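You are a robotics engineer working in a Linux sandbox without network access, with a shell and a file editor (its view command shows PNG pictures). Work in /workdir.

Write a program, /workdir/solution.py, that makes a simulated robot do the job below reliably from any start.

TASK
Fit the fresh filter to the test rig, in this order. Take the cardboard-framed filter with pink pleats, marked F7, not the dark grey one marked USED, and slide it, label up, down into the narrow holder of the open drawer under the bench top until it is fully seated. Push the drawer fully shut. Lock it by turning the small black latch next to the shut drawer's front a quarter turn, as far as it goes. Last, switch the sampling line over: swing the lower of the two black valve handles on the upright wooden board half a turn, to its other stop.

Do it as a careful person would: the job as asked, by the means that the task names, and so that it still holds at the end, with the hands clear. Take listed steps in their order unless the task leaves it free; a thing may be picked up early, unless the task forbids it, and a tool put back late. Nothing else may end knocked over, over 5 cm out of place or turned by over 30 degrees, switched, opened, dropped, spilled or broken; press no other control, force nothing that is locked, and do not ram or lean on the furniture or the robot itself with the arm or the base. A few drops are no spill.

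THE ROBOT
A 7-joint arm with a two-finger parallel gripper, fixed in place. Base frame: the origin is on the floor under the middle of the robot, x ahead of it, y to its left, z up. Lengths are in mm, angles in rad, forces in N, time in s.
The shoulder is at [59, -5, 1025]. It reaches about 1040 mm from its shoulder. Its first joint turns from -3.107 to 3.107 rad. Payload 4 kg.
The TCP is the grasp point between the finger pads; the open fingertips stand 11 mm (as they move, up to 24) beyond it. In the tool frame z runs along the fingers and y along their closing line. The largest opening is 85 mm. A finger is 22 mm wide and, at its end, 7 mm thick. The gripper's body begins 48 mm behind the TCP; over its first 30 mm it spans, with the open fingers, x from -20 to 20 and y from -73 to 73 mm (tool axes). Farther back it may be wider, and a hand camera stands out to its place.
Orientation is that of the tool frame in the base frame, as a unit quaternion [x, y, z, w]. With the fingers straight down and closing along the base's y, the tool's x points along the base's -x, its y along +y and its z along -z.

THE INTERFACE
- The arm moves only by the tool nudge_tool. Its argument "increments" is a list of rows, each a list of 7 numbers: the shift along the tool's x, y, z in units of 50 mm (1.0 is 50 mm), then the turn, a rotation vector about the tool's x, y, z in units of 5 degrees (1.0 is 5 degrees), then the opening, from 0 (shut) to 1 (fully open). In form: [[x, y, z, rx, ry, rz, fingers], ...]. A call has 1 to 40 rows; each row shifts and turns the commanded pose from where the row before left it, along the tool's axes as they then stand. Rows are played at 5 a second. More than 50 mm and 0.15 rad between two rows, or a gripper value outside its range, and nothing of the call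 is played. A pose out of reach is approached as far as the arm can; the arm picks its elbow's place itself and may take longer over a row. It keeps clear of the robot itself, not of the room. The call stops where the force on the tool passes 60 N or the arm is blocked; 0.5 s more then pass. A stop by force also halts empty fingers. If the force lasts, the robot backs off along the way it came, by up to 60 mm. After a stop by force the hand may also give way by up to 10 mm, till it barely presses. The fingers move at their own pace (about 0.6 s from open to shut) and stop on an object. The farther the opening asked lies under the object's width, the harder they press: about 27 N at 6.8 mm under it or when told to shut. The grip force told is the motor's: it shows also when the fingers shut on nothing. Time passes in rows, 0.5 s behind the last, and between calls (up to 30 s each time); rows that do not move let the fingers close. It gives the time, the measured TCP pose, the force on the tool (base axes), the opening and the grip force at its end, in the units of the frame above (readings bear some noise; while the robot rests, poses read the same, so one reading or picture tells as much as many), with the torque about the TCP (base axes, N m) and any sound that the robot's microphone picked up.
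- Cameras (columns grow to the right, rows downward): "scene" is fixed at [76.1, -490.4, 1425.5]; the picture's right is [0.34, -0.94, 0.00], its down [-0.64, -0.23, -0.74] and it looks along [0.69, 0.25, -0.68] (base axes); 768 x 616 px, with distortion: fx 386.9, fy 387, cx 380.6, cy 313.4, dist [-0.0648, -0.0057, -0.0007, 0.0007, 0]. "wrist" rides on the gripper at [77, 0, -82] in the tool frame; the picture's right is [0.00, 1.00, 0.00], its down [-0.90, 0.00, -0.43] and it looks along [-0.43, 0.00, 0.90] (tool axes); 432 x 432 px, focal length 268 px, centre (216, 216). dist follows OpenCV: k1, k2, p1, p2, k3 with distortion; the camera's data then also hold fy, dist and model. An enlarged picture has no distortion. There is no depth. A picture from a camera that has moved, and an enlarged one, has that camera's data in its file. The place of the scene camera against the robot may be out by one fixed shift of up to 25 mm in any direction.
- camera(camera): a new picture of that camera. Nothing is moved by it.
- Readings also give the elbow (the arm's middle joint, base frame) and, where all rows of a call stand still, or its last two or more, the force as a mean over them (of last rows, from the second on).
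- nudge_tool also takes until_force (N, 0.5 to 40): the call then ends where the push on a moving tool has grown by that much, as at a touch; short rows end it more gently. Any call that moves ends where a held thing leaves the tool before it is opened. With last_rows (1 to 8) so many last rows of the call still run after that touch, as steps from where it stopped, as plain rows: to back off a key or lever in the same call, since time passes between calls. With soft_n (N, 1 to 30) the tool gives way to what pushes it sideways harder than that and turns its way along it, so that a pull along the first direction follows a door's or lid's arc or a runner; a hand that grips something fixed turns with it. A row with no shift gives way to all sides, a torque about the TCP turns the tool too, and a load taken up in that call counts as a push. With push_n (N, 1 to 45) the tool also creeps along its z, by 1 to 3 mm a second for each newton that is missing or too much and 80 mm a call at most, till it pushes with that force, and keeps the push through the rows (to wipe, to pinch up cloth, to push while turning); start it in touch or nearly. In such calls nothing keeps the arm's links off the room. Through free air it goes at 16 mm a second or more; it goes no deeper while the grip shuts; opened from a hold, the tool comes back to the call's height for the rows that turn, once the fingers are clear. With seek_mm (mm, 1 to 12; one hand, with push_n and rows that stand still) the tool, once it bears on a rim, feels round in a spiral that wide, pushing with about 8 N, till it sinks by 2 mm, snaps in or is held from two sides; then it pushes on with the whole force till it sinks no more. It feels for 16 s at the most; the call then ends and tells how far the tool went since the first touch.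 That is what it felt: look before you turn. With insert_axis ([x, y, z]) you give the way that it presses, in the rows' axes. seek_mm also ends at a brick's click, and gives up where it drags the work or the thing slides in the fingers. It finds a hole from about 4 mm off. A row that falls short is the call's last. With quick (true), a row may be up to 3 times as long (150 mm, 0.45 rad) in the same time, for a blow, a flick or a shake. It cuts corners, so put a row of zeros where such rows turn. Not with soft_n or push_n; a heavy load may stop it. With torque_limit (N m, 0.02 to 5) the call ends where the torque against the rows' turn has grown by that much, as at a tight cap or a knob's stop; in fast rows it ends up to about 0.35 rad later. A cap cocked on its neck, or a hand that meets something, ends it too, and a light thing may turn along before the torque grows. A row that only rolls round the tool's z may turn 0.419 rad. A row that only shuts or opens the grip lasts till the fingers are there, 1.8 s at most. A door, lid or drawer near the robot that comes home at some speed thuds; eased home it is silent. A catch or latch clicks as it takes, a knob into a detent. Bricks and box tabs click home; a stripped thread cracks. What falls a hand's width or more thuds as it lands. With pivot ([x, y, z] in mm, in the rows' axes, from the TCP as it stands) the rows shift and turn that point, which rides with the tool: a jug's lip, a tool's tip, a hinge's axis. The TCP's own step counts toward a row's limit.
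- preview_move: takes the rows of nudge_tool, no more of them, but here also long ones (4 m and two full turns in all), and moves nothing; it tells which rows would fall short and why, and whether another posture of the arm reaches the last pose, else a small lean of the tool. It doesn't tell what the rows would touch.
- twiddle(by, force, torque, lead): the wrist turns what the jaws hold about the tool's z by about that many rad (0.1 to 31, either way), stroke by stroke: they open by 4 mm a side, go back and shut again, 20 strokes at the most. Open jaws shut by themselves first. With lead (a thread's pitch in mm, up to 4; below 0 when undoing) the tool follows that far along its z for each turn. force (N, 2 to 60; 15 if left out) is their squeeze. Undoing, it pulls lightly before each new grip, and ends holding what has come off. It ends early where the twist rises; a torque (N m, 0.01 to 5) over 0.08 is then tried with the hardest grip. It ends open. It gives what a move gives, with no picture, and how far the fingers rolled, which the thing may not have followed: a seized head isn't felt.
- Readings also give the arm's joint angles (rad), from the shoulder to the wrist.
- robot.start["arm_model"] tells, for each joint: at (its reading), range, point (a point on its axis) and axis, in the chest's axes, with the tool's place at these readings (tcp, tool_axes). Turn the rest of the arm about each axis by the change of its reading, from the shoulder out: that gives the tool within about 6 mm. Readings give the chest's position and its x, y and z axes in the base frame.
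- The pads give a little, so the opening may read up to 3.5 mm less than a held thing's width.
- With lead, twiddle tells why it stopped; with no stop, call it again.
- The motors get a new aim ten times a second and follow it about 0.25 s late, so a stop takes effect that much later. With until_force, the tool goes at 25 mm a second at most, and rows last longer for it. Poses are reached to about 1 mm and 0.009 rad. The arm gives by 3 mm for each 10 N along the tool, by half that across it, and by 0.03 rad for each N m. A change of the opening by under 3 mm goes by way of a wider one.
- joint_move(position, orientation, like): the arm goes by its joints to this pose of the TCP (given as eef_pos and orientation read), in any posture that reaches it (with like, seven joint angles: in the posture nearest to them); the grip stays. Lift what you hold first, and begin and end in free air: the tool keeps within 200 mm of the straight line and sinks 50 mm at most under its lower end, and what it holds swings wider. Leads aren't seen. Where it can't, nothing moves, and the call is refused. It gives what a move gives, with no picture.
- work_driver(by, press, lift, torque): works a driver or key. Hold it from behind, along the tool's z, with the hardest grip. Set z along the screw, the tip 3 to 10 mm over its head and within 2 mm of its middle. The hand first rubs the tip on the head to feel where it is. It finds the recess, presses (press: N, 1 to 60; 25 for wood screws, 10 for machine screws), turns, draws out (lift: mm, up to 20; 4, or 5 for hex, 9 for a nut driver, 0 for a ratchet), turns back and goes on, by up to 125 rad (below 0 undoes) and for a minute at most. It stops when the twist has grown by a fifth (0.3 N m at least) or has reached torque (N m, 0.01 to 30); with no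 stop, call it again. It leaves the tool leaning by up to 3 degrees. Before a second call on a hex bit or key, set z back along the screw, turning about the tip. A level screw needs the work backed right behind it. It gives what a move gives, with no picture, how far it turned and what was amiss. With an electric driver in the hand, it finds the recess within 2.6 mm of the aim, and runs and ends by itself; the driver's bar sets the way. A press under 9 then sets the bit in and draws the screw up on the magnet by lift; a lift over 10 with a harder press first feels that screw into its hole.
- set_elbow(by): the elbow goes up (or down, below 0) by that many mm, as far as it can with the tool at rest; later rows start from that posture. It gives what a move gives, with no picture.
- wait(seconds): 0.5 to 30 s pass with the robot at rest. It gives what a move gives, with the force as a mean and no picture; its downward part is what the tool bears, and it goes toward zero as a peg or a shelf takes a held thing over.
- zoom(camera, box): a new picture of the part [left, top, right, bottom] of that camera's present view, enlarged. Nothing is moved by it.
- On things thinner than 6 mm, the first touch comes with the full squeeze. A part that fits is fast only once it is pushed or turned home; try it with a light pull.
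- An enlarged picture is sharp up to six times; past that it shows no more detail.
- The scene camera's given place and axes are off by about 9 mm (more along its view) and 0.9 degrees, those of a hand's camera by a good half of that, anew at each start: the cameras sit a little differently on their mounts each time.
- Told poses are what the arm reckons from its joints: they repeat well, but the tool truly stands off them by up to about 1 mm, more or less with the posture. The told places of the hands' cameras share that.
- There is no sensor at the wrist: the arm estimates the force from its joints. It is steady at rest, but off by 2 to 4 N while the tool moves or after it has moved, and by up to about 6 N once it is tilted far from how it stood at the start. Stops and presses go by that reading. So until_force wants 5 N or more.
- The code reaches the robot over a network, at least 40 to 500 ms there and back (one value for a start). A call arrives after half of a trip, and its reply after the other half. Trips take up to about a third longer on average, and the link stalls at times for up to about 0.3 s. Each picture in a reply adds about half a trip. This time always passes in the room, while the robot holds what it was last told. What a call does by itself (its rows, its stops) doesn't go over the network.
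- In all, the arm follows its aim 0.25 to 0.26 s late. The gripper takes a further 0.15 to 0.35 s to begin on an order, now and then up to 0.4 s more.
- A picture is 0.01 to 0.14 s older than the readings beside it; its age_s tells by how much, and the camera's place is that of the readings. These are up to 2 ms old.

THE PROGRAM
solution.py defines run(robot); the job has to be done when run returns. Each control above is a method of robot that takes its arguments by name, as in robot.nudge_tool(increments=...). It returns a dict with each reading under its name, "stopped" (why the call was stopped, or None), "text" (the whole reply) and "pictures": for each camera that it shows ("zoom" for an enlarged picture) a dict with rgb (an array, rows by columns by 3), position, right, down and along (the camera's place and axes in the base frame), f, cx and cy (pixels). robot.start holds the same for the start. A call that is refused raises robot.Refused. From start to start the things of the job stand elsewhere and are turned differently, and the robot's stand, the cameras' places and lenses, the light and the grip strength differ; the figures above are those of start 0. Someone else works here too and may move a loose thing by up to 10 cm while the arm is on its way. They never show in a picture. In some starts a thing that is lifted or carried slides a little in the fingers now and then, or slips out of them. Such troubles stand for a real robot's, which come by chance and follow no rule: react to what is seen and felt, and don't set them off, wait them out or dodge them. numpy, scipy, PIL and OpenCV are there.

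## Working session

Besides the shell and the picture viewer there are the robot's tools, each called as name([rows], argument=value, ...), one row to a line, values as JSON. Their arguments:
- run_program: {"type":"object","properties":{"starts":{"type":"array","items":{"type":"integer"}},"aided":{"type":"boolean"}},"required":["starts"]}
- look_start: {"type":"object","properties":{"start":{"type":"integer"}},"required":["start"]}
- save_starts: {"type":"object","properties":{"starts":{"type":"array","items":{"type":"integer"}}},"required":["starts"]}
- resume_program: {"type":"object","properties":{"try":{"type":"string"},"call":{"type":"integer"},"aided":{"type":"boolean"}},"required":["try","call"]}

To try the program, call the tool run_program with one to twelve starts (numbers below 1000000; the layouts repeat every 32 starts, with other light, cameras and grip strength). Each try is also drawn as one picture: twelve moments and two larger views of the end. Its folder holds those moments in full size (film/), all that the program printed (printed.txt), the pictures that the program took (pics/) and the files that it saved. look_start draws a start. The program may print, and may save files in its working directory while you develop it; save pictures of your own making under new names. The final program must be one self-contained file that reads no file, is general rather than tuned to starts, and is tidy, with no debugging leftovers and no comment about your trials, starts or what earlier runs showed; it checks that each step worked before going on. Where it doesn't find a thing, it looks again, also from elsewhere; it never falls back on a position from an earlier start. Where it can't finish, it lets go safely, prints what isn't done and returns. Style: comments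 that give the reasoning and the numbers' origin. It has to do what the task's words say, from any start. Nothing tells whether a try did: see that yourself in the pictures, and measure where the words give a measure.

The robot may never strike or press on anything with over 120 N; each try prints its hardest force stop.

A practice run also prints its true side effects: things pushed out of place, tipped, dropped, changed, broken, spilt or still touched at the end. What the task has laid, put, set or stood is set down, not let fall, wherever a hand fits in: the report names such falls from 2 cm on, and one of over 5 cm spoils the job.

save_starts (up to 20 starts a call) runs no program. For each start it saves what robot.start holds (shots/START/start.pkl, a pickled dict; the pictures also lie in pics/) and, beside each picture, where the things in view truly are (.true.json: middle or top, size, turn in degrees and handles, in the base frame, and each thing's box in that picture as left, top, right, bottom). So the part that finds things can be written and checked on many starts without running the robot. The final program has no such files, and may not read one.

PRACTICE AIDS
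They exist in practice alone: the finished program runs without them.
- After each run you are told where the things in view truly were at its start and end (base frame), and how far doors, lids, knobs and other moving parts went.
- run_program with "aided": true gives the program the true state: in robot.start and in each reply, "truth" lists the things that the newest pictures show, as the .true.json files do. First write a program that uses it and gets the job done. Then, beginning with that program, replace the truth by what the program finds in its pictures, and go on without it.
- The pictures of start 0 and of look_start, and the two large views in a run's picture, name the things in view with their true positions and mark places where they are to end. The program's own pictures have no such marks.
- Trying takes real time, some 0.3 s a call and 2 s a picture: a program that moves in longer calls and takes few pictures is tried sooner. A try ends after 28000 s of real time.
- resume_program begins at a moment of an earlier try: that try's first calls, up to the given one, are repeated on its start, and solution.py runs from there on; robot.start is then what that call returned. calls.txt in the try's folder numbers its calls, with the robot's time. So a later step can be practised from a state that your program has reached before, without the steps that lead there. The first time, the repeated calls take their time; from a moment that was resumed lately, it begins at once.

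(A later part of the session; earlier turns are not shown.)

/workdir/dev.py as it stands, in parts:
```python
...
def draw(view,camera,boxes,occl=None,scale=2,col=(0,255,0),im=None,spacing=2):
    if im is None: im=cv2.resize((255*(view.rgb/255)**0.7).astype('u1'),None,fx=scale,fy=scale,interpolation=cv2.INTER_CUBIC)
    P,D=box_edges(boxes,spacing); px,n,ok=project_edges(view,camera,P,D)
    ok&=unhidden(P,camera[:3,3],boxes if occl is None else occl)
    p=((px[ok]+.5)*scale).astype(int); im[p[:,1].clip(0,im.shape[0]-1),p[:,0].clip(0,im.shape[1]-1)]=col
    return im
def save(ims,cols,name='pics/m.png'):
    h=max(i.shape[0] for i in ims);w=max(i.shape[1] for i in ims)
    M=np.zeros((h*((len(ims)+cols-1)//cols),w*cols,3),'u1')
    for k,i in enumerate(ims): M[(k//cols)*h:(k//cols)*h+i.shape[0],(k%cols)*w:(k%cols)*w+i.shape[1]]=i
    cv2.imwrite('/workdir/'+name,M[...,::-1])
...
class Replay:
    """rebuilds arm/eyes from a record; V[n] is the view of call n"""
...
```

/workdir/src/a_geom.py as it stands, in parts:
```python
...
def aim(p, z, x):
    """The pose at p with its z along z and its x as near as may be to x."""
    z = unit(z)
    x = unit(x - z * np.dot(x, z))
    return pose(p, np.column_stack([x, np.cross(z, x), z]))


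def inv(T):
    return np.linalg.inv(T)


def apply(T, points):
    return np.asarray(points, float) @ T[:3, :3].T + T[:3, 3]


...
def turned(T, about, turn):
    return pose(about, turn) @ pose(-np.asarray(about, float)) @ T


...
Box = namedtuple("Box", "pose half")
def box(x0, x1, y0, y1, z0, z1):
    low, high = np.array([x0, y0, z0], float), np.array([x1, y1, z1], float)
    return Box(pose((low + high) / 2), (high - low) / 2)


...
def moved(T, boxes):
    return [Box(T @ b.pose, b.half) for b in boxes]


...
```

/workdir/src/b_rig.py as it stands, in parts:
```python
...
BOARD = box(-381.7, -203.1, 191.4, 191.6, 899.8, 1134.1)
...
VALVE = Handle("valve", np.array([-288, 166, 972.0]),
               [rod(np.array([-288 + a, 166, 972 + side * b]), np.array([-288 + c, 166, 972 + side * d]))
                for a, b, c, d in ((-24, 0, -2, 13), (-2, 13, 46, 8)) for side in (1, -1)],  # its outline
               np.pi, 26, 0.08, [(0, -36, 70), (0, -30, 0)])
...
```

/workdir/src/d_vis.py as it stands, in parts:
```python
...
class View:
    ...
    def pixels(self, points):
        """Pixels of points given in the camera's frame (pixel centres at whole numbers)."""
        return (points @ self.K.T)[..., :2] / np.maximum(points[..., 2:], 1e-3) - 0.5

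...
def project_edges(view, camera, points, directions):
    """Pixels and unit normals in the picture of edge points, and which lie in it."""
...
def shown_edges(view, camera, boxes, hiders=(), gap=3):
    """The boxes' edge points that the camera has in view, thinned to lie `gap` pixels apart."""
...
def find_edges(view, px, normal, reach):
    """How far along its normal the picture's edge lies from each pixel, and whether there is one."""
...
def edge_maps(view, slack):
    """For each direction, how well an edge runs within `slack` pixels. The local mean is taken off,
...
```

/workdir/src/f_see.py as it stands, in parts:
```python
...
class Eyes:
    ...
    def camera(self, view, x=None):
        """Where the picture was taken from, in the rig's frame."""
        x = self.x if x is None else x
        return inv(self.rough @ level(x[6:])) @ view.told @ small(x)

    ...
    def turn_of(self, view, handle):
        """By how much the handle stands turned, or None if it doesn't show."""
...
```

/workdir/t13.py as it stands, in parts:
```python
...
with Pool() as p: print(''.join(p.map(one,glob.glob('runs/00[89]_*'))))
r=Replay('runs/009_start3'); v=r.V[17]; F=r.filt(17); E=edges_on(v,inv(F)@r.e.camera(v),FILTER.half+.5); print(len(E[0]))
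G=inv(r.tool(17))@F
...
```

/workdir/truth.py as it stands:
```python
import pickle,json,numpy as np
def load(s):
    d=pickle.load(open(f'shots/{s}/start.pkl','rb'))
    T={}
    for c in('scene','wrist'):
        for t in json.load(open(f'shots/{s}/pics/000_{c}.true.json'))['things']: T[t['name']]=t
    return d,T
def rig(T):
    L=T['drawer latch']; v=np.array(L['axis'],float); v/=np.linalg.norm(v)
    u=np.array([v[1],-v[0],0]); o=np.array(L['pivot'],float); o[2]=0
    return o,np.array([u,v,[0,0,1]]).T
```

run_program(starts=[1,2,4,22,29,17], aided=true)

```text
start 1: the program ran to its end; ended at 203 s after 72 calls; force stops 0; side effects: none; picture: runs/010_start1/film.png
truly, at the start (base frame, mm): fine filter middle [666.0, 318.0, 950.0], turned -66.0 degrees; holder in the filter drawer top [541.0, 188.0, 695.0], turned -45.0 degrees; filter drawer middle [470.0, 119.0, 717.0], slid to 390.0 (shut 0.0, open 390.0); drawer latch middle [663.0, 216.0, 755.0], turned to 90.0 degrees (shut 0.0, open 90.0); lower sample valve middle [594.0, 541.0, 972.0], turned to -90.0 degrees (shut -90.0, open 90.0); upper pressure valve middle [582.0, 553.0, 1089.0], turned to 90.0 degrees (shut -90.0, open 90.0); valve board middle [617.0, 583.0, 1018.0], turned -45.0 degrees; clogged filter middle [764.0, 254.0, 950.0], turned -45.0 degrees
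truly, at the end (base frame, mm): filter drawer middle [746.0, 395.0, 717.0], slid to -0.0 (shut 0.0, open 390.0); lower sample valve middle [580.0, 555.0, 972.0], turned to 89.9 degrees (shut -90.0, open 90.0); upper pressure valve middle [582.0, 553.0, 1089.0], turned to 90.0 degrees (shut -90.0, open 90.0); valve board middle [617.0, 583.0, 1018.0], turned -46.0 degrees; board earth clip middle [561.0, 647.0, 946.0], turned -46.0 degrees; downstream earth lead middle [761.0, 537.0, 995.0]; diluter tube middle [706.0, 667.0, 1004.0]; upstream sample tube middle [519.0, 752.0, 1074.0]; board earth lead middle [529.0, 747.0, 913.0]; downstream pressure tube middle [815.0, 419.0, 1099.0]; upstream clamp knob middle [493.0, 791.0, 1006.0], turned to 0.0 degrees (shut 0.0, open 180.0); upstream pressure tube middle [440.0, 789.0, 1090.0]; valve earth lead middle [639.0, 806.0, 1000.0]; downstream sample tube middle [847.0, 382.0, 1041.0]; front blue clip middle [742.0, 777.0, 1031.0], turned -45.0 degrees; upstream probe carriage middle [464.0, 836.0, 993.0], slid to -0.0 (shut -20.0, open 40.0)
truly, parts that move: filter drawer slides from 0 (shut) to 390 (open) mm: 390 at the start, -0 to 390 on the way, -0 at the end; drawer latch turns from 0 (shut) to 90 (open) degrees: 90 at the start, -0 to 90 on the way, -0 at the end; lower sample valve turns from -90 (shut) to 90 (open) degrees: -90 at the start, -90 to 89.9 on the way, 89.9 at the end; upper pressure valve turns from -90 (shut) to 90 (open) degrees: 90 at the start, 90 to 90 on the way, 90 at the end; downstream clamp knob turns from 0 (shut) to 180 (open) degrees: 0 at the start, 0 to 0 on the way, 0 at the end; downstream probe carriage slides from -20 (shut) to 40 (open) mm: -0 at the start, -0 to -0 on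 the way, -0 at the end; upstream clamp knob turns from 0 (shut) to 180 (open) degrees: 0 at the start, 0 to 0 on the way, 0 at the end; clear key slides from 0 (shut) to 2 (open) mm: -0 at the start, -0 to -0 on the way, -0 at the end
The filter is seated, the drawer shut and locked, and the valve switched.

start 2: the program ran to its end; ended at 191 s after 75 calls; force stops 0; side effects: none; picture: runs/010_start2/film.png
truly, at the start (base frame, mm): fine filter middle [810.0, 61.0, 950.0], turned 47.0 degrees; holder in the filter drawer top [612.0, -95.0, 695.0], turned -45.0 degrees; filter drawer middle [541.0, -164.0, 717.0], slid to 390.0 (shut 0.0, open 390.0); drawer latch middle [733.0, -67.0, 755.0], turned to 90.0 degrees (shut 0.0, open 90.0); lower sample valve middle [665.0, 258.0, 972.0], turned to -90.0 degrees (shut -90.0, open 90.0); upper pressure valve middle [653.0, 270.0, 1089.0], turned to 90.0 degrees (shut -90.0, open 90.0); valve board middle [688.0, 301.0, 1018.0], turned -45.0 degrees; board earth clip middle [631.0, 364.0, 946.0], turned -45.0 degrees; upstream pressure tube middle [510.0, 505.0, 1090.0]; upstream sample tube middle [589.0, 469.0, 1074.0]
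truly, at the end (base frame, mm): filter drawer middle [817.0, 112.0, 717.0], slid to -0.0 (shut 0.0, open 390.0); drawer latch middle [730.0, -63.0, 750.0], turned to -0.0 degrees (shut 0.0, open 90.0); lower sample valve middle [651.0, 271.0, 972.0], turned to 90.0 degrees (shut -90.0, open 90.0); upper pressure valve middle [653.0, 269.0, 1089.0], turned to 90.0 degrees (shut -90.0, open 90.0); valve board middle [688.0, 300.0, 1018.0], turned -46.0 degrees; downstream earth lead middle [832.0, 254.0, 995.0]; upstream sample tube middle [590.0, 469.0, 1074.0]; board earth lead middle [601.0, 464.0, 913.0]; downstream pressure tube middle [885.0, 135.0, 1098.0]; upstream clamp knob middle [564.0, 508.0, 1006.0], turned to -0.0 degrees (shut 0.0, open 180.0); upstream pressure tube middle [511.0, 505.0, 1090.0]; valve earth lead middle [710.0, 522.0, 1000.0]; downstream sample tube middle [918.0, 98.0, 1041.0]; front blue clip middle [813.0, 495.0, 1031.0], turned -45.0 degrees; upstream probe carriage middle [535.0, 553.0, 993.0], slid to -0.0 (shut -20.0, open 40.0); downstream earth clip middle [968.0, 144.0, 995.0], turned -45.0 degrees
truly, parts that move: filter drawer slides from 0 (shut) to 390 (open) mm: 390 at the start, -0 to 390 on the way, -0 at the end; drawer latch turns from 0 (shut) to 90 (open) degrees: 90 at the start, 0 to 90 on the way, -0 at the end; lower sample valve turns from -90 (shut) to 90 (open) degrees: -90 at the start, -90 to 90 on the way, 90 at the end; upper pressure valve turns from -90 (shut) to 90 (open) degrees: 90 at the start, 90 to 90 on the way, 90 at the end; downstream clamp knob turns from 0 (shut) to 180 (open) degrees: 0 at the start, 0 to 0 on the way, 0 at the end; downstream probe carriage slides from -20 (shut) to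 40 (open) mm: -0 at the start, -0 to -0 on the way, -0 at the end; upstream clamp knob turns from 0 (shut) to 180 (open) degrees: 0 at the start, 0 to 0 on the way, -0 at the end; upstream probe carriage slides from -20 (shut) to 40 (open) mm: -0 at the start, -0 to -0 on the way, -0 at the end
The filter is seated, the drawer shut and locked, and the valve switched.

start 4: the program ran to its end; ended at 199 s after 66 calls; force stops 0; side effects: none; picture: runs/010_start4/film.png
truly, at the start (base frame, mm): fine filter middle [460.0, 638.0, 950.0], turned 95.0 degrees; holder in the filter drawer top [500.0, 365.0, 695.0], turned 0.0 degrees; filter drawer middle [499.0, 267.0, 717.0], slid to 390.0 (shut 0.0, open 390.0); drawer latch middle [566.0, 471.0, 755.0], turned to 90.0 degrees (shut 0.0, open 90.0); lower sample valve middle [288.0, 653.0, 972.0], turned to -90.0 degrees (shut -90.0, open 90.0); upstream pressure tube middle [4.0, 718.0, 1090.0]; upper pressure valve middle [271.0, 652.0, 1089.0], turned to 90.0 degrees (shut -90.0, open 90.0); upstream sample tube middle [85.0, 748.0, 1074.0]; upstream clamp knob middle [40.0, 758.0, 1006.0], turned to 0.0 degrees (shut 0.0, open 180.0); upstream probe carriage middle [-13.0, 770.0, 993.0], slid to -0.0 (shut -20.0, open 40.0); valve board middle [274.0, 699.0, 1018.0], turned 0.0 degrees; board earth lead middle [96.0, 752.0, 913.0]; upstream probe stand middle [-57.0, 788.0, 1025.0], turned 0.0 degrees; upstream earth clip middle [-87.0, 777.0, 997.0], turned 0.0 degrees
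truly, at the end (base frame, mm): filter drawer middle [499.0, 657.0, 717.0], slid to -0.0 (shut 0.0, open 390.0); drawer latch middle [561.0, 471.0, 750.0], turned to -0.0 degrees (shut 0.0, open 90.0); lower sample valve middle [270.0, 652.0, 972.0], turned to 89.9 degrees (shut -90.0, open 90.0); upper pressure valve middle [273.0, 652.0, 1089.0], turned to 90.0 degrees (shut -90.0, open 90.0); valve board middle [277.0, 698.0, 1018.0], turned -2.0 degrees; downstream earth lead middle [409.0, 768.0, 994.0]; upstream sample tube middle [87.0, 749.0, 1074.0]; board earth lead middle [98.0, 755.0, 915.0]; downstream pressure tube middle [532.0, 720.0, 1098.0]; upstream clamp knob middle [40.0, 758.0, 1006.0], turned to 0.0 degrees (shut 0.0, open 180.0); upstream pressure tube middle [6.0, 720.0, 1090.0]; valve earth lead middle [135.0, 871.0, 1000.0]; downstream sample tube middle [581.0, 717.0, 1042.0]; upstream probe carriage middle [-13.0, 770.0, 993.0], slid to -0.0 (shut -20.0, open 40.0); downstream earth clip middle [583.0, 786.0, 995.0], turned 0.0 degrees; port cap middle [383.0, 936.0, 990.0], turned 0.0 degrees
truly, parts that move: filter drawer slides from 0 (shut) to 390 (open) mm: 390 at the start, -0 to 390 on the way, -0 at the end; drawer latch turns from 0 (shut) to 90 (open) degrees: 90 at the start, -0 to 90 on the way, -0 at the end; lower sample valve turns from -90 (shut) to 90 (open) degrees: -90 at the start, -90 to 89.9 on the way, 89.9 at the end; upper pressure valve turns from -90 (shut) to 90 (open) degrees: 90 at the start, 90 to 90 on the way, 90 at the end; upstream clamp knob turns from 0 (shut) to 180 (open) degrees: 0 at the start, 0 to 0 on the way, 0 at the end; upstream probe carriage slides from -20 (shut) to 40 (open) mm: -0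 at the start, -0 to -0 on the way, -0 at the end; downstream clamp knob turns from 0 (shut) to 180 (open) degrees: 0 at the start, 0 to 0 on the way, 0 at the end; downstream probe carriage slides from -20 (shut) to 40 (open) mm: -0 at the start, -0 to -0 on the way, -0 at the end
The filter is seated, the drawer shut and locked, and the valve switched.

start 22: the program ran to its end; ended at 159 s after 64 calls; force stops 0; side effects: none; picture: runs/010_start22/film.png
truly, at the start (base frame, mm): fine filter middle [552.0, 512.0, 950.0], turned -152.0 degrees; holder in the filter drawer top [541.0, 187.0, 695.0], turned -45.0 degrees; filter drawer middle [470.0, 119.0, 717.0], slid to 390.0 (shut 0.0, open 390.0); drawer latch middle [663.0, 216.0, 755.0], turned to 90.0 degrees (shut 0.0, open 90.0); lower sample valve middle [594.0, 541.0, 972.0], turned to -90.0 degrees (shut -90.0, open 90.0)
truly, at the end (base frame, mm): filter drawer middle [746.0, 395.0, 717.0], slid to -0.0 (shut 0.0, open 390.0); lower sample valve middle [581.0, 554.0, 972.0], turned to 90.0 degrees (shut -90.0, open 90.0); upper pressure valve middle [582.0, 552.0, 1089.0], turned to 90.0 degrees (shut -90.0, open 90.0); valve board middle [617.0, 583.0, 1018.0], turned -45.0 degrees; board earth clip middle [561.0, 646.0, 946.0], turned -45.0 degrees; downstream earth lead middle [761.0, 537.0, 995.0]; diluter tube middle [706.0, 667.0, 1004.0]; upstream sample tube middle [519.0, 751.0, 1074.0]; board earth lead middle [529.0, 747.0, 913.0]; downstream pressure tube middle [815.0, 419.0, 1099.0]; upstream clamp knob middle [493.0, 791.0, 1006.0], turned to 0.0 degrees (shut 0.0, open 180.0); upstream pressure tube middle [440.0, 788.0, 1090.0]; clogged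 filter middle [736.0, 282.0, 950.0], turned -45.0 degrees; valve earth lead middle [639.0, 806.0, 1000.0]; downstream sample tube middle [847.0, 382.0, 1041.0]; front blue clip middle [742.0, 777.0, 1031.0], turned -45.0 degrees
truly, parts that move: filter drawer slides from 0 (shut) to 390 (open) mm: 390 at the start, -0 to 390 on the way, -0 at the end; drawer latch turns from 0 (shut) to 90 (open) degrees: 90 at the start, -0 to 90 on the way, -0 at the end; lower sample valve turns from -90 (shut) to 90 (open) degrees: -90 at the start, -90 to 90 on the way, 90 at the end; upper pressure valve turns from -90 (shut) to 90 (open) degrees: 90 at the start, 90 to 90 on the way, 90 at the end; upstream clamp knob turns from 0 (shut) to 180 (open) degrees: 0 at the start, 0 to 0 on the way, 0 at the end; downstream probe carriage slides from -20 (shut) to 40 (open) mm: -0 at the start, -0 to -0 on the way, -0 at the end; downstream clamp knob turns from 0 (shut) to 180 (open) degrees: 0 at the start, 0 to 0 on the way, 0 at the end; clear key slides from 0 (shut) to 2 (open) mm: -0 at the start, -0 to -0 on the way, -0 at the end
The filter is seated, the drawer shut and locked, and the valve switched.

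start 29: the program ran to its end; ended at 53 s after 17 calls; force stops 0; side effects: none; picture: runs/010_start29/film.png
truly, at the start (base frame, mm): fine filter middle [589.0, 546.0, 950.0], turned 24.0 degrees; holder in the filter drawer top [541.0, 258.0, 695.0], turned -45.0 degrees; filter drawer middle [470.0, 190.0, 717.0], slid to 390.0 (shut 0.0, open 390.0); drawer latch middle [663.0, 287.0, 755.0], turned to 90.0 degrees (shut 0.0, open 90.0); lower sample valve middle [594.0, 612.0, 972.0], turned to -90.0 degrees (shut -90.0, open 90.0)
truly, at the end (base frame, mm): fine filter middle [589.0, 546.0, 950.0], turned 24.0 degrees; holder in the filter drawer top [541.0, 258.0, 695.0], turned -45.0 degrees; filter drawer middle [470.0, 190.0, 717.0], slid to 390.0 (shut 0.0, open 390.0); drawer latch middle [663.0, 287.0, 755.0], turned to 90.0 degrees (shut 0.0, open 90.0); lower sample valve middle [594.0, 612.0, 972.0], turned to -90.0 degrees (shut -90.0, open 90.0); upper pressure valve middle [582.0, 624.0, 1089.0], turned to 90.0 degrees (shut -90.0, open 90.0); valve board middle [617.0, 654.0, 1018.0], turned -45.0 degrees; downstream pressure tube middle [815.0, 490.0, 1099.0]; downstream earth lead middle [761.0, 608.0, 995.0]; downstream sample tube middle [847.0, 453.0, 1041.0]; board earth clip middle [560.0, 718.0, 946.0], turned -45.0 degrees; diluter tube middle [705.0, 738.0, 1004.0]; clogged filter middle [789.0, 300.0, 950.0], turned -45.0 degrees; downstream earth clip middle [897.0, 497.0, 995.0], turned -45.0 degrees; upstream sample tube middle [518.0, 822.0, 1074.0]; downstream probe carriage middle [942.0, 440.0, 997.0], slid to -0.0 (shut -20.0, open 40.0)
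truly, parts that move: filter drawer slides from 0 (shut) to 390 (open) mm: 390 at the start, 390 to 390 on the way, 390 at the end; drawer latch turns from 0 (shut) to 90 (open) degrees: 90 at the start, 90 to 90 on the way, 90 at the end; lower sample valve turns from -90 (shut) to 90 (open) degrees: -90 at the start, -90 to -90 on the way, -90 at the end; upper pressure valve turns from -90 (shut) to 90 (open) degrees: 90 at the start, 90 to 90 on the way, 90 at the end; downstream clamp knob turns from 0 (shut) to 180 (open) degrees: 0 at the start, 0 to 0 on the way, 0 at the end; downstream probe carriage slides from -20 (shut) to 40 (open) mm: -0 at the start, -0 to -0 on the way, -0 at the end
Stopped: the arm has no way to take the filter to the holder. Not done: fitting the filter, shutting the drawer, locking it, switching the valve.

start 17: the program ran to its end; ended at 41 s after 13 calls; force stops 0; side effects: none; picture: runs/010_start17/film.png
truly, at the start (base frame, mm): fine filter middle [536.0, 225.0, 950.0], turned -144.0 degrees; holder in the filter drawer top [541.0, -95.0, 695.0], turned -45.0 degrees; filter drawer middle [470.0, -164.0, 717.0], slid to 390.0 (shut 0.0, open 390.0); drawer latch middle [663.0, -67.0, 755.0], turned to 90.0 degrees (shut 0.0, open 90.0); lower sample valve middle [594.0, 258.0, 972.0], turned to -90.0 degrees (shut -90.0, open 90.0); upper pressure valve middle [582.0, 270.0, 1089.0], turned to 90.0 degrees (shut -90.0, open 90.0); upstream pressure tube middle [440.0, 505.0, 1090.0]; upstream sample tube middle [519.0, 469.0, 1074.0]; board earth clip middle [561.0, 364.0, 946.0], turned -45.0 degrees; valve board middle [617.0, 300.0, 1018.0], turned -45.0 degrees; upstream clamp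 knob middle [493.0, 508.0, 1006.0], turned to 0.0 degrees (shut 0.0, open 180.0); upstream probe carriage middle [464.0, 553.0, 993.0], slid to -0.0 (shut -20.0, open 40.0); board earth lead middle [529.0, 464.0, 913.0]
truly, at the end (base frame, mm): fine filter middle [536.0, 225.0, 950.0], turned -144.0 degrees; holder in the filter drawer top [541.0, -95.0, 695.0], turned -45.0 degrees; filter drawer middle [470.0, -164.0, 717.0], slid to 390.0 (shut 0.0, open 390.0); drawer latch middle [663.0, -67.0, 755.0], turned to 90.0 degrees (shut 0.0, open 90.0); lower sample valve middle [594.0, 258.0, 972.0], turned to -90.0 degrees (shut -90.0, open 90.0); upper pressure valve middle [582.0, 270.0, 1089.0], turned to 90.0 degrees (shut -90.0, open 90.0); valve board middle [617.0, 300.0, 1018.0], turned -45.0 degrees; clogged filter middle [705.0, 30.0, 950.0], turned -45.0 degrees; downstream earth lead middle [761.0, 254.0, 995.0]; downstream pressure tube middle [815.0, 136.0, 1099.0]; downstream sample tube middle [847.0, 99.0, 1041.0]; upstream sample tube middle [519.0, 469.0, 1074.0]; downstream earth clip middle [897.0, 143.0, 995.0], turned -45.0 degrees; board earth lead middle [529.0, 464.0, 913.0]; upstream clamp knob middle [493.0, 508.0, 1006.0], turned to 0.0 degrees (shut 0.0, open 180.0); downstream probe carriage middle [942.0, 86.0, 997.0], slid to -0.0 (shut -20.0, open 40.0)
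truly, parts that move: filter drawer slides from 0 (shut) to 390 (open) mm: 390 at the start, 390 to 390 on the way, 390 at the end; drawer latch turns from 0 (shut) to 90 (open) degrees: 90 at the start, 90 to 90 on the way, 90 at the end; lower sample valve turns from -90 (shut) to 90 (open) degrees: -90 at the start, -90 to -90 on the way, -90 at the end; upper pressure valve turns from -90 (shut) to 90 (open) degrees: 90 at the start, 90 to 90 on the way, 90 at the end; upstream clamp knob turns from 0 (shut) to 180 (open) degrees: 0 at the start, 0 to 0 on the way, 0 at the end; upstream probe carriage slides from -20 (shut) to 40 (open) mm: -0 at the start, -0 to -0 on the way, -0 at the end; downstream probe carriage slides from -20 (shut) to 40 (open) mm: -0 at the start, -0 to -0 on the way, -0 at the end
Stopped: the arm has no way to take the filter to the holder. Not done: fitting the filter, shutting the drawer, locking it, switching the valve.
```

```bash
cd /workdir; cat runs/010_start29/log.txt runs/010_start17/log.txt | cut -c1-220; cat runs/010_start4/log.txt | cut -c1-200
```

```text
rig_from_afar ('[660.3 283.1   0. ] r[  0.    0.  -46.2]', array([1766. ,   51.6]))
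  #1 nudge 3 t6 [ 339.6  161.7 1246.6] F [-1.6  1.1 -0.9] op 85.2  
  #2 camera
rig_from_afar ('[659.7 282.7   0. ] r[  0.    0.  -46.2]', array([1766. ,   50.2]))
  #3 nudge 3 t13 [ 338.7  162.2 1280.6] F [-1.6  0.1  0.6] op 85.2  
  #4 camera
rig_from_afar ('[662.6 294.4   0. ] r[  0.    0.  -44.9]', array([1224. ,   82.3]))
  #5 joint 0 t22 [ -99.5 -189.3  966.4] F [ 1.1 -1.8  1.6] op 85.2  
go cpu16 363 ways; cost 0.7  q [0.18, 0.46, -0.51, 1.6, 0.26, 1.11, 2.73]
  #6 camera
rig_from_near ('[666.4 293.5   0. ] r[  0.    0.  -44.7]', array([1310. ,   86.9]))
  #7 joint 0 t27 [  11.4 -225.7  939.2] F [ 0.   0.3 -3. ] op 85.2  
go cpu18 214 ways; cost 1.3  q [-0.58, 0.74, -0.56, 1.66, -0.55, 1.06, 2.53]
  #8 camera
rig_from_near ('[666.9 295.1   0. ] r[  0.    0.  -44.4]', array([1214. ,   85.1]))
learn ('[671.8 294.4   0. ] r[  0.   0. -45.]', '[0.7 2.1 9.8] r[-0.4  0.2  0.5]')
  #9 joint 0 t32 [-109.4  -94.6 1152.4] F [-0.9  0.5 -5.2] op 85.2  
go cpu20 180 ways; cost 0.9  q [-0.41, 0.3, -0.66, 1.82, -1.22, 0.8, 1.85]
  #10 camera
learn ('[671.8 294.5   0. ] r[  0.   0. -45.]', '[0.7 1.9 9.7] r[-0.4  0.2  0.5]')
labels {'F7': '[-234.1  119.7  950. ] r[  0.   0. 160.]'} TRUE [-236.4  119.3  950. ] r[  0.   0. 159.] tilt 0
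  #11 joint 0 t36 [ 101.1 -115.6 1151.5] F [-1.  -0.4 -4.5] op 85.2  
go cpu22 150 ways; cost 0.2  q [-0.52, 0.36, -0.51, 1.72, -1.25, 0.67, 1.78]
  #12 camera
learn ('[671.7 294.3   0. ] r[  0.   0. -45.]', '[0.5 1.7 9.7] r[-0.4  0.2  0.5]')
labels {'USED': '[ 79.6  87.2 950. ] r[ 0.  0. 90.]'} TRUE [-236.5  119.4  950. ] r[  0.   0. 159.] tilt 0
  #13 nudge 2 t40 [ 100.  -114.4 1152.3] F [-0.8  0.5 -3.6] op 51.9  
  #14 joint 0 t45 [  10.    30.7 1137.2] F [ 1.   1.1 -3.8] op 51.9  
  #15 joint 0 t48 [-206.4   87.1 1068.1] F [ 0.2 -0.8 -0.4] op 51.9  
go cpu27 30 ways; cost 6.4 [-15.   0.  34.] r[178.5   0.   23.5] q [0.79, 0.91, 0.52, 0.46, -0.64, 1.55, 1.45]
  #16 camera
labels {'F7': '[-235.   119.3  950. ] r[  0.    0.  159.5]', 'USED': '[-192.5  101.8  950. ] r[  0.    0.  -20.4]'} TRUE [-236.5  119.4  950. ] r[  0.   0. 159.] tilt 0
go cpu30 0 ways; None q [0.79, 0.91, 0.52, 0.46, -0.64, 1.55, 1.45]
TROUBLE the arm has no way to take the filter to the holder
  #17 nudge 8 t53 [-198.6   75.1 1105.3] F [-0.5  0.6 -3.5] op 51.9  
rig_from_afar ('[679.9 -58.8   0. ] r[  0.    0.  -44.6]', array([1659. ,   73.2]))
  #1 joint 0 t8 [-363.6 -141.6 1310.4] F [ 1.7  0.3 -0.5] op 85.1  
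  #2 joint 0 t10 [-221.6 -228.8 1316.4] F [ 0.8 -1.6  0.6] op 85.1  
  #3 joint 0 t11 [ -79.4 -261.3 1185.6] F [ 0.7 -1.6  1.6] op 85.1  
  #4 joint 0 t13 [ -32.2 -226.8  949.8] F [ 1.4 -0.4  2.3] op 85.1  
go cpu6 323 ways; cost 0.5  q [1.87, -1.28, 1.53, 1.23, 0.66, 1.69, 2.41]
  #5 camera
rig_from_near ('[671.1 -50.9   0. ] r[  0.    0.  -44.9]', array([1182. ,   86.9]))
  #6 joint 0 t19 [ -66.1 -257.1  934.1] F [ 2.2 -1.8  1.6] op 85.1  
go cpu9 165 ways; cost 0.8  q [1.3, -1.09, 1.8, 1.96, 0.15, 0.75, 1.44]
  #7 camera
rig_from_near ('[678.1 -56.6   0. ] r[  0.    0.  -44.9]', array([1156. ,   86.3]))
learn ('[671.5 -58.3   0. ] r[  0.   0. -45.]', '[-3.8  4.6 -3.6] r[-0.3  0.2 -0. ]')
  #8 joint 0 t23 [-200.6 -114.5 1152.5] F [ 2.9 -2.2  1.8] op 85.1  
go cpu10 244 ways; cost 0.1  q [1.13, -0.76, 1.2, 2.14, -0.35, 0.61, 1.25]
  #9 camera
learn ('[671.6 -58.4   0. ] r[  0.    0.  -45.1]', '[-3.9  4.4 -3.6] r[-0.4  0.2  0. ]')
labels {'F7': '[-296.2  105.6  950. ] r[ 0.   0.  -9.8]', 'USED': '[-38.3  87.1 950. ] r[ 0.   0.  89.4]'} TRUE [-296.4  104.2  950. ] r[ 0.   0.  -8.9] tilt 0
  #10 nudge 2 t27 [-200.3 -115.  1152.3] F [ 2.5 -1.8  1.8] op 52.1  
  #11 joint 0 t35 [-238.8   85.4 1061. ] F [2.2 0.6 1.4] op 52.1  
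go cpu16 48 ways; cost 5.7 [15.  0. 34.] r[  -0. -150.    0.] q [2.65, -1.0, 1.65, 1.07, 0.5, 1.63, 1.54]
  #12 camera
labels {'F7': '[-296.5  104.7  950. ] r[ 0.  0. -9.]', 'USED': '[-343.4  113.8  950. ] r[  0.    0.  170.8]'} TRUE [-296.4  104.2  950. ] r[ 0.   0.  -8.9] tilt 0
go cpu20 0 ways; None q [2.65, -1.0, 1.65, 1.07, 0.5, 1.63, 1.54]
TROUBLE the arm has no way to take the filter to the holder
  #13 nudge 9 t41 [-220.1   76.7 1095.5] F [ 2.  -0.7 -1.2] op 52.4  
rig_from_afar ('[576.9 484.5   0. ] r[ 0.   0.  -0.4]', array([1628.,   77.]))
  #1 joint 0 t10 [-182.3 -235.7  969.9] F [-0.5 -0.  -1.8] op 85.1  
  #2 joint 0 t13 [ -41.6 -248.   938.5] F [ 1.3 -1.2 -1.7] op 85.1  
go cpu7 308 ways; cost 0.6  q [0.05, 0.81, 0.03, 1.35, -0.81, 1.45, 2.71]
  #3 camera
rig_from_near ('[564.7 472.5   0. ] r[ 0.   0.  -0.1]', array([1174. ,   83.8]))
  #4 joint 0 t22 [ -51.  -230.7  950.5] F [-0.3 -2.7  0.1] op 85.1  
go cpu9 157 ways; cost 1.5  q [0.18, 0.4, 0.01, 1.92, -0.96, 0.7, 0.88]
  #5 camera
rig_from_near ('[561.4 484.5   0. ] r[ 0.  0. -0.]', array([1177.,   85.]))
learn ('[565.8 482.    0. ] r[0.  0.  0.1]', '[ 6.7 -3.7  6.3] r[ 0.  -0.3 -0.1]')
  #6 joint 0 t29 [-199.8 -115.1 1152.2] F [ 1.2 -3.5 -0.2] op 85.1  
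go cpu11 205 ways; cost 0.6  q [0.15, 0.12, -0.13, 2.0, -1.31, 1.12, 2.0]
  #7 camera
learn ('[566.2 481.7   0. ] r[ 0.   0.  -0.1]', '[ 6.7 -3.6  6.2] r[ 0.  -0.3  0.1]')
labels {'F7': '[-105.8  155.3  950. ] r[  -0.    -0.  -174.8]'} TRUE [-106.5  156.2  950. ] r[  -0.    -0.  -174.9] tilt 0
  #8 joint 0 t36 [ 100.  -114.  1152.3] F [ 3.3 -2.8  0.7] op 85.1  
go cpu13 123 ways; cost 0.0  q [0.14, 0.8, -0.01, 0.9, -1.15, 1.39, 1.62]
  #9 camera
learn ('[566.3 481.6   0. ] r[ 0.   0.  -0.1]', '[ 6.8 -3.6  6.2] r[ 0.  -0.3  0.1]')
labels {'F7': '[-105.3  155.6  950. ] r[  -0.    -0.  -175.4]', 'USED': '[273.8  87.6 950. ] r[ 0.   0.  89.3]'} TRUE [-106.7  156.2  950. ] r[  -0.    -0.  -174.9] tilt 0
  #10 nudge 2 t40 [ 100.1 -113.9 1152.4] F [ 2.2 -4.2  0.7] op 52.0  
  #11 joint 0 t47 [  -7.3   28.9 1058.1] F [ 0.8 -1.5 -1.1] op 52.4  
  #12 joint 0 t52 [-126.8  132.8 1068.4] F [ 0.3 -1.3  0.1] op 52.4  
go cpu18 32 ways; cost 6.3 [ 0.  0. 34.] r[  -0. -165.    0.] q [1.24, 0.85, 0.67, 0.62, -0.47, 1.41, -0.81]
  #13 camera
labels {'F7': '[-106.2  155.2  950. ] r[  -0.    -0.  -174.9]'} TRUE [-106.7  156.2  950. ] r[  -0.    -0.  -174.9] tilt 0
  #14 nudge 23 t60 [-103.5  134.9  985.5] F [ 0.1 -0.8  0.6] op 52.4  
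  #15 nudge 2 t62 [-103.4  134.9  985.6] F [ 0.  -1.1 -0.2] op 36.0  
  #16 camera
  #17 nudge 2 t64 [-103.2  134.1 1005.7] F [ 0.4 -1.2 -1.5] op 36.0  
  #18 camera
in_hand moved [-0.  -0.  -0.6] r[ 0. -0.  0.] at [-104.8  142.4  972.5] r[  -1.1   21.6 -173.7] TRUE [-105.7  143.2  973. ] r[  -0.    -0.  -174.9] tilt 15
  #19 nudge 25 t71 [ -65.6 -104.   953.9] F [-0.4 -1.  -1. ] op 36.0  
  #20 camera
in_hand moved [ 0.6  0.3 -0.3] r[-0.1 -0.2 -0. ] at [ -65.6 -105.4  919.4] r[ -0.5   0.4 -89.8] TRUE [ -66.1 -104.7  920. ] r[  0.    0.  -89.9] tilt 1
  #21 nudge 6 t75 [ -65.3 -104.2  832.9] F [ 1.  -0.1 -1.4] op 36.0  
  #22 camera
in_hand moved [-0.7 -0.1  0.9] r[ 0.   0.3 -0. ] at [ -64.7 -105.   799.3] r[  0.4  -0.3 -89.8] TRUE [ -66.1 -104.7  799. ] r[  0.    0.  -89.9] tilt 0
  #23 nudge 2 t78 [ -66.8 -116.8  830.3] F [ 1.4  1.  -1.1] op 36.0  
  #24 camera
in_hand moved [ 0.2  0.2 -0.1] r[-0.1 -0.2 -0. ] at [ -66.4 -117.9  796.6] r[ -0.2   0.  -90.2] TRUE [ -67.  -116.7  796. ] r[  0.    0.  -89.9] tilt 0
  #25 nudge 15 t83 [ -66.6 -115.7  779. ] F [ 0.5 -1.7  0.4] op 36.0  stopped in row 15: the force on the tool changed by as much as was ask
  #26 camera
in_hand moved [ 0.3  0.1 -0. ] r[-0.  -0.1 -0. ] at [ -66.2 -117.1  745.3] r[ -0.3  -0.1 -90.2] TRUE [ -67.  -115.7  745. ] r[  0.    0.  -89.9] tilt 0
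proud 1.1
  #27 nudge 2 t86 [ -66.6 -115.7  779.1] F [ 1.1 -1.8  0. ] op 52.0  
  #28 nudge 6 t88 [ -66.9 -115.9  889.3] F [ 1.4 -0.2 -1.5] op 52.0  
  #29 camera
labels {'F7': '[ -66.3 -116.7  744.5] r[  0.   0. -90.]'} TRUE [ -67.  -115.7  745. ] r[  0.    0.  -89.9] tilt 0
      refine [0.2 0.  0.4] r[-0.  -0.3 -0. ] 0.69
proud 0.7
  #30 nudge 2 t92 [ -66.9 -116.   889. ] F [ 1.1 -0.4 -0.8] op 0.0  
  #31 joint 0 t97 [ -46.  -186.1  923.6] F [ 1.2 -2.5 -0.3] op 0.0  
  #32 joint 0 t99 [ -45.6 -437.8  862.8] F [ 1.1 -2.9  0.3] op 0.0  
go cpu25 46 ways; cost 0.9  q [-0.61, 0.95, -0.26, 1.62, -0.77, 1.24, 2.49]
  #33 nudge 3 t101 [ -46.7 -437.5  802.5] F [ 1.6 -2.4  0. ] op 0.0  
  #34 nudge 38 t118 [-46.  -35.1 802.9] F [ 2.4 -6.3  1.3] op 0.0  
  #35 nudge 23 t123 [-46.2 -24.2 803.7] F [ 1.5 -4.9 -0.1] op 0.0  stopped in row 21: the force on the tool changed by as much as was ask
  #36 nudge 3 t124 [ -46.3 -113.7  803. ] F [ 1.4 -2.6 -1.4] op 0.0  
  #37 camera
      refine [ 0.5 -0.3  0.1] r[0. 0. 0.] 0.93
  #38 nudge 2 t127 [ -45.5 -113.6  803.1] F [ 1.4 -3.1 -0.2] op 23.9  
  #39 joint 0 t132 [   0.6 -106.   750.2] F [ 1.7 -3.6  1.6] op 23.9  
go cpu26 10 ways; cost 2.4  q [-0.19, 1.62, -0.56, 1.32, -1.21, 1.09, 1.23]
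  #40 nudge 3 t134 [ -0.1 -64.4 749.5] F [ 1.5 -4.1  0.8] op 23.9  
  #41 nudge 7 t136 [  0.2 -31.3 751. ] F [ 1.2 -4.   1.1] op 23.9  
  #42 nudge 2 t139 [ -0.2 -31.1 749.6] F [ 2.9 -3.4  1.4] op 10.1  
  #43 nudge 22 t144 [ -0.3 -31.1 749.9] F [-1.7 -3.8 -1.8] op 10.1  
  #44 nudge 12 t146 [ -0.4 -31.1 750. ] F [-1.  -4.9  1.4] op 10.1 click stopped in row 8: the torque grew by the amount asked; the commanded p
  #45 nudge 2 t149 [ -0.1 -31.1 749.1] F [ 0.9 -4.7  1.2] op 23.6  
  #46 nudge 4 t150 [ -1.  -66.5 749.7] F [ 1.3 -4.   0.4] op 23.6  
  #47 nudge 2 t152 [  -0.6 -104.6  749.2] F [ 1.  -4.2  1.7] op 23.6  
  #48 camera
      refine [-2.4  0.1  0.4] r[0.  0.2 0. ] 0.78
turn_of -89.8
  #49 nudge 2 t155 [   0.2 -105.2  749.2] F [ 1.1 -3.7  1. ] op 85.1  
  #50 joint 0 t158 [ -5.3 -99.4 975. ] F [ 2.4 -2.8  0.8] op 85.1  
  #51 joint 0 t160 [-109.9  -94.6 1152.2] F [ 2.3 -2.2 -1.3] op 85.1  
go cpu26 205 ways; cost 0.8  q [-0.15, 0.71, -0.78, 1.28, -0.7, 1.32, 1.71]
  #52 camera
labels {} TRUE [-68.  274.3 745. ] r[  0.    0.  -89.9] tilt 0
      refine [ 1.6 -0.   0.5] r[ 0.  -0.1  0. ] 0.52
turn_of -6.1
  #53 nudge 2 t165 [-109.8  -94.9 1152.3] F [ 3.1 -1.9 -0.9] op 39.6  
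  #54 joint 0 t169 [ -70.1   72.5 1296.8] F [ 2.3 -4.   0.4] op 39.6  
  #55 joint 0 t171 [ -68.2   71.9 1084. ] F [ 1.9 -4.   1. ] op 39.6  
  #56 joint 0 t174 [-172.8   71.2  984.3] F [ 1.7 -3.5  0.5] op 39.6  
  #57 joint 0 t177 [-288.6  113.7 1043. ] F [ 1.4 -5.3  1.8] op 39.6  
go cpu29 5 ways; cost 1.2  q [0.36, 0.83, -0.81, 2.12, 0.58, -0.87, 1.85]
  #58 nudge 4 t178 [-288.1  120.   974. ] F [ 1.9 -3.7  1.1] op 39.6  
  #59 nudge 6 t180 [-287.8  150.3  973.4] F [ 0.9 -4.9  1.4] op 39.6  
  #60 nudge 2 t182 [-287.5  149.7  973. ] F [ 0.7 -6.   1.5] op 25.9  
  #61 nudge 33 t190 [-288.3  150.6  975.6] F [-1.7 -2.3  0.6] op 25.6 click 
  #62 nudge 16 t194 [-287.9  149.4  974.6] F [-0.8 -3.  -0.2] op 25.9 click stopped in row 13: the torque grew by the amount asked; the commanded 
  #63 nudge 2 t195 [-287.9  149.4  974.7] F [ 2.4 -2.9  0.9] op 40.0  
  #64 nudge 3 t197 [-288.   119.2  974.4] F [ 1.8 -3.3  1.1] op 40.0  
  #65 nudge 3 t198 [-288.2  114.1 1043.5] F [ 1.6 -3.9  0.6] op 40.0  
  #66 camera
      refine [-21.7  -0.1  -6.1] r[0.  1.3 0. ] 0.45
turn_of 181.3
```

```bash
cd /workdir; cat > t19.py <<'E'
exec(open('dev.py').read())
ims=[]
for p in ('010_start4','010_start1','010_start22'):
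    r=Replay('runs/'+p); ns=[n for n in r.V][-2:]
    for n in ns:
        v=r.V[n]; ang=r.e.turn_of(v,VALVE); T=turned(np.eye(4),VALVE.centre,Y*ang)
        im=draw(v,r.e.camera(v),moved(T,VALVE.parts)+[BOARD],scale=3,spacing=1); c=(v.pixels(apply(inv(r.e.camera(v)),VALVE.centre))*3).astype(int)
        h=110 if n==ns[0] else 230
        im=np.pad(im,((300,300),(300,300),(0,0)))[c[1]+300-h:c[1]+300+h,c[0]+300-h:c[0]+300+h]; ims.append(cv2.resize(im,(400,400)))
save(ims[0::2]+ims[1::2],3)
E
python3 t19.py; grep -h -B1 turn_of runs/010*/log.txt
```

```text
      refine [ 0.1 -0.1  0.6] r[ 0. -0.  0.] 0.74
turn_of -88.5
--
      refine [ 5.9 -0.1  1.7] r[ 0.  -0.4  0. ] 0.5
turn_of -6.4
--
      refine [4.1 0.3 1.3] r[ 0.  -0.2  0. ] 0.57
turn_of 179.8
--
      refine [-12.5  -0.    0.3] r[0. 1. 0.] 0.85
turn_of -90.5
--
      refine [ 0.7 -0.2  0.1] r[ 0. -0.  0.] 0.5
turn_of -6.0
--
      refine [3.6 0.2 1.7] r[ 0.  -0.2  0. ] 0.62
turn_of 179.8
--
      refine [12.5  0.   0.3] r[ 0. -1.  0.] 0.63
turn_of -91.0
--
      refine [ 1.7 -0.1  0.4] r[ 0.  -0.1  0. ] 0.52
turn_of -6.1
--
      refine [-16.   -0.4  -4.5] r[0. 1. 0.] 0.59
turn_of 181.0
--
      refine [-2.4  0.1  0.4] r[0.  0.2 0. ] 0.78
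turn_of -89.8
--
      refine [ 1.6 -0.   0.5] r[ 0.  -0.1  0. ] 0.52
turn_of -6.1
--
      refine [-21.7  -0.1  -6.1] r[0.  1.3 0. ] 0.45
turn_of 181.3
```

View /workdir/pics/m.png

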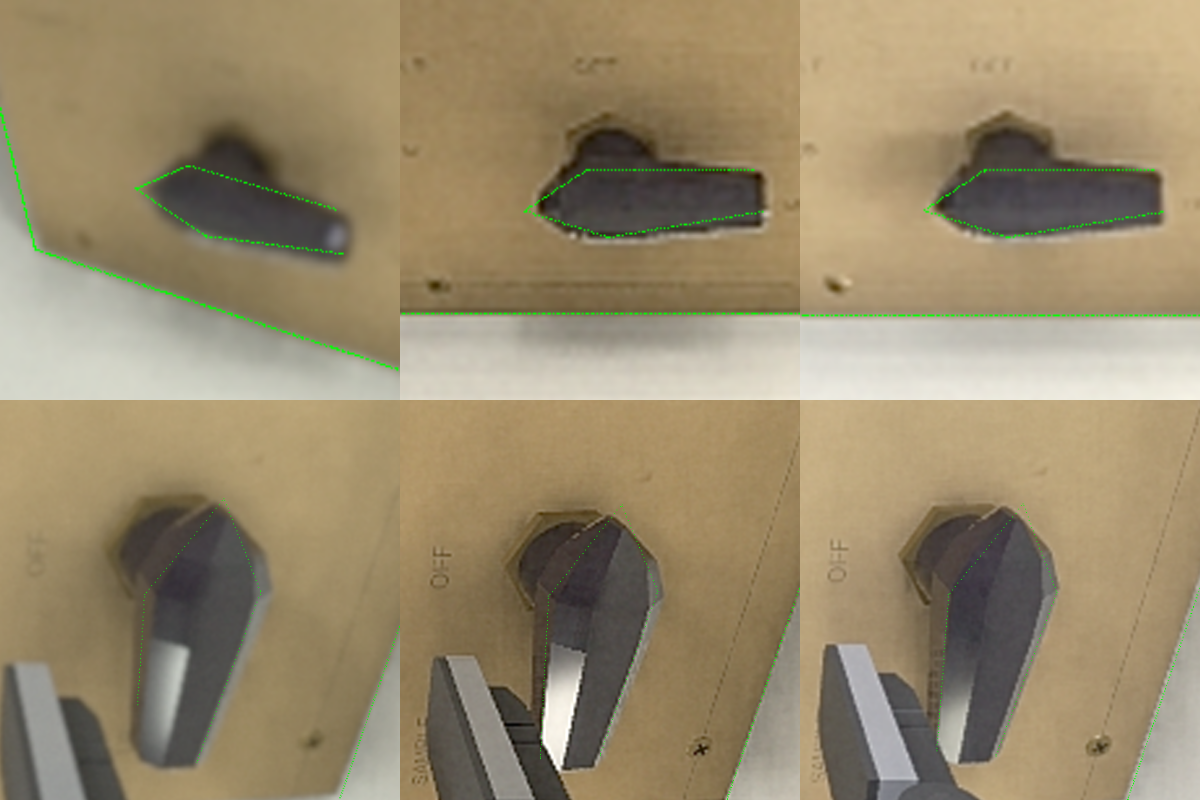

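```bash
cd /workdir; cat > t20.py <<'E'
exec(open('dev.py').read())
S=[]
for p in ('010_start4','010_start1','010_start22','010_start2','009_start3'):
    r=Replay('runs/'+p); ns=[n for n in r.V][-2:]
    for n,ang in zip(ns,(0,np.pi)):
        v=r.V[n]; cam=r.e.camera(v)
        if ang: # board may have shifted
            if p=='010_start4': continue
        S.append((v,inv(turned(np.eye(4),VALVE.centre,Y*ang))@cam,edge_maps(v,1)))
def wall(a,b,d): return Box(aim((a+b)/2,b-a,Y),np.array([d/2,0,np.linalg.norm(b-a)/2]))
def model(p):
    tip,sx,sw,ex,ew,y,d,cx,cz=p
    pts=[np.array([cx+a,y,cz+b]) for a,b in((tip,0),(sx,sw),(ex,ew),(ex,-ew),(sx,-sw))]
    return [wall(a,b,d) for a,b in zip(pts,pts[1:]+pts[:1])]+[box(cx-8,cx+ex,y-d/2,y+d/2,cz-ew,cz+ew)]
def score(p):
    M=model(p); t=0
    for v,cam,maps in S:
        E=shown_edges(v,cam,M[:5],M[5:],gap=1)
        m=maps; px,n,ok=project_edges(v,cam,*E); miss,found=find_edges(v,px,n,2)
        t+=(found*np.exp(-miss**2/1.0)).mean()
    return t/len(S)
p=np.array([-23,-2,13,46,8,165,10,-288,972.]); best=score(p); print(best)
for step in (2,1,1,.5,.5):
    for k in range(9):
        for s in (1,-1):
            while True:
                q=p.copy(); q[k]+=s*step; sc=score(q)
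                if sc>best and q[6]>4: p,best=q,sc
                else: break
    print(p,best)
M=model(p); ims=[]
for v,cam,_ in S[:8]:
    im=draw(v,cam,M[:5],M,scale=3,spacing=1); c=(v.pixels(apply(inv(cam),VALVE.centre))*3).astype(int); h=int(55*3*268/np.linalg.norm(cam[:3,3]-VALVE.centre))
    ims.append(cv2.resize(np.pad(im,((400,400),(400,400),(0,0)))[c[1]+400-h:c[1]+400+h,c[0]+400-h:c[0]+400+h],(300,300)))
save(ims,4)
E
python3 t20.py
```

```text
0.21630962580754884
[ -21.   -4.   15.   46.   10.  165.    8. -288.  972.] 0.306061838229338
[ -21.   -6.   15.   47.   10.  166.    8. -288.  972.] 0.33478612467303515
[ -21.   -6.   15.   47.   10.  166.    8. -288.  972.] 0.33478612467303515
[ -20.5   -7.    15.    47.     9.5  166.     8.  -288.   972. ] 0.34404057192937304
[ -20.5   -7.    15.    47.     9.5  166.     8.  -288.   972. ] 0.34404057192937304
```

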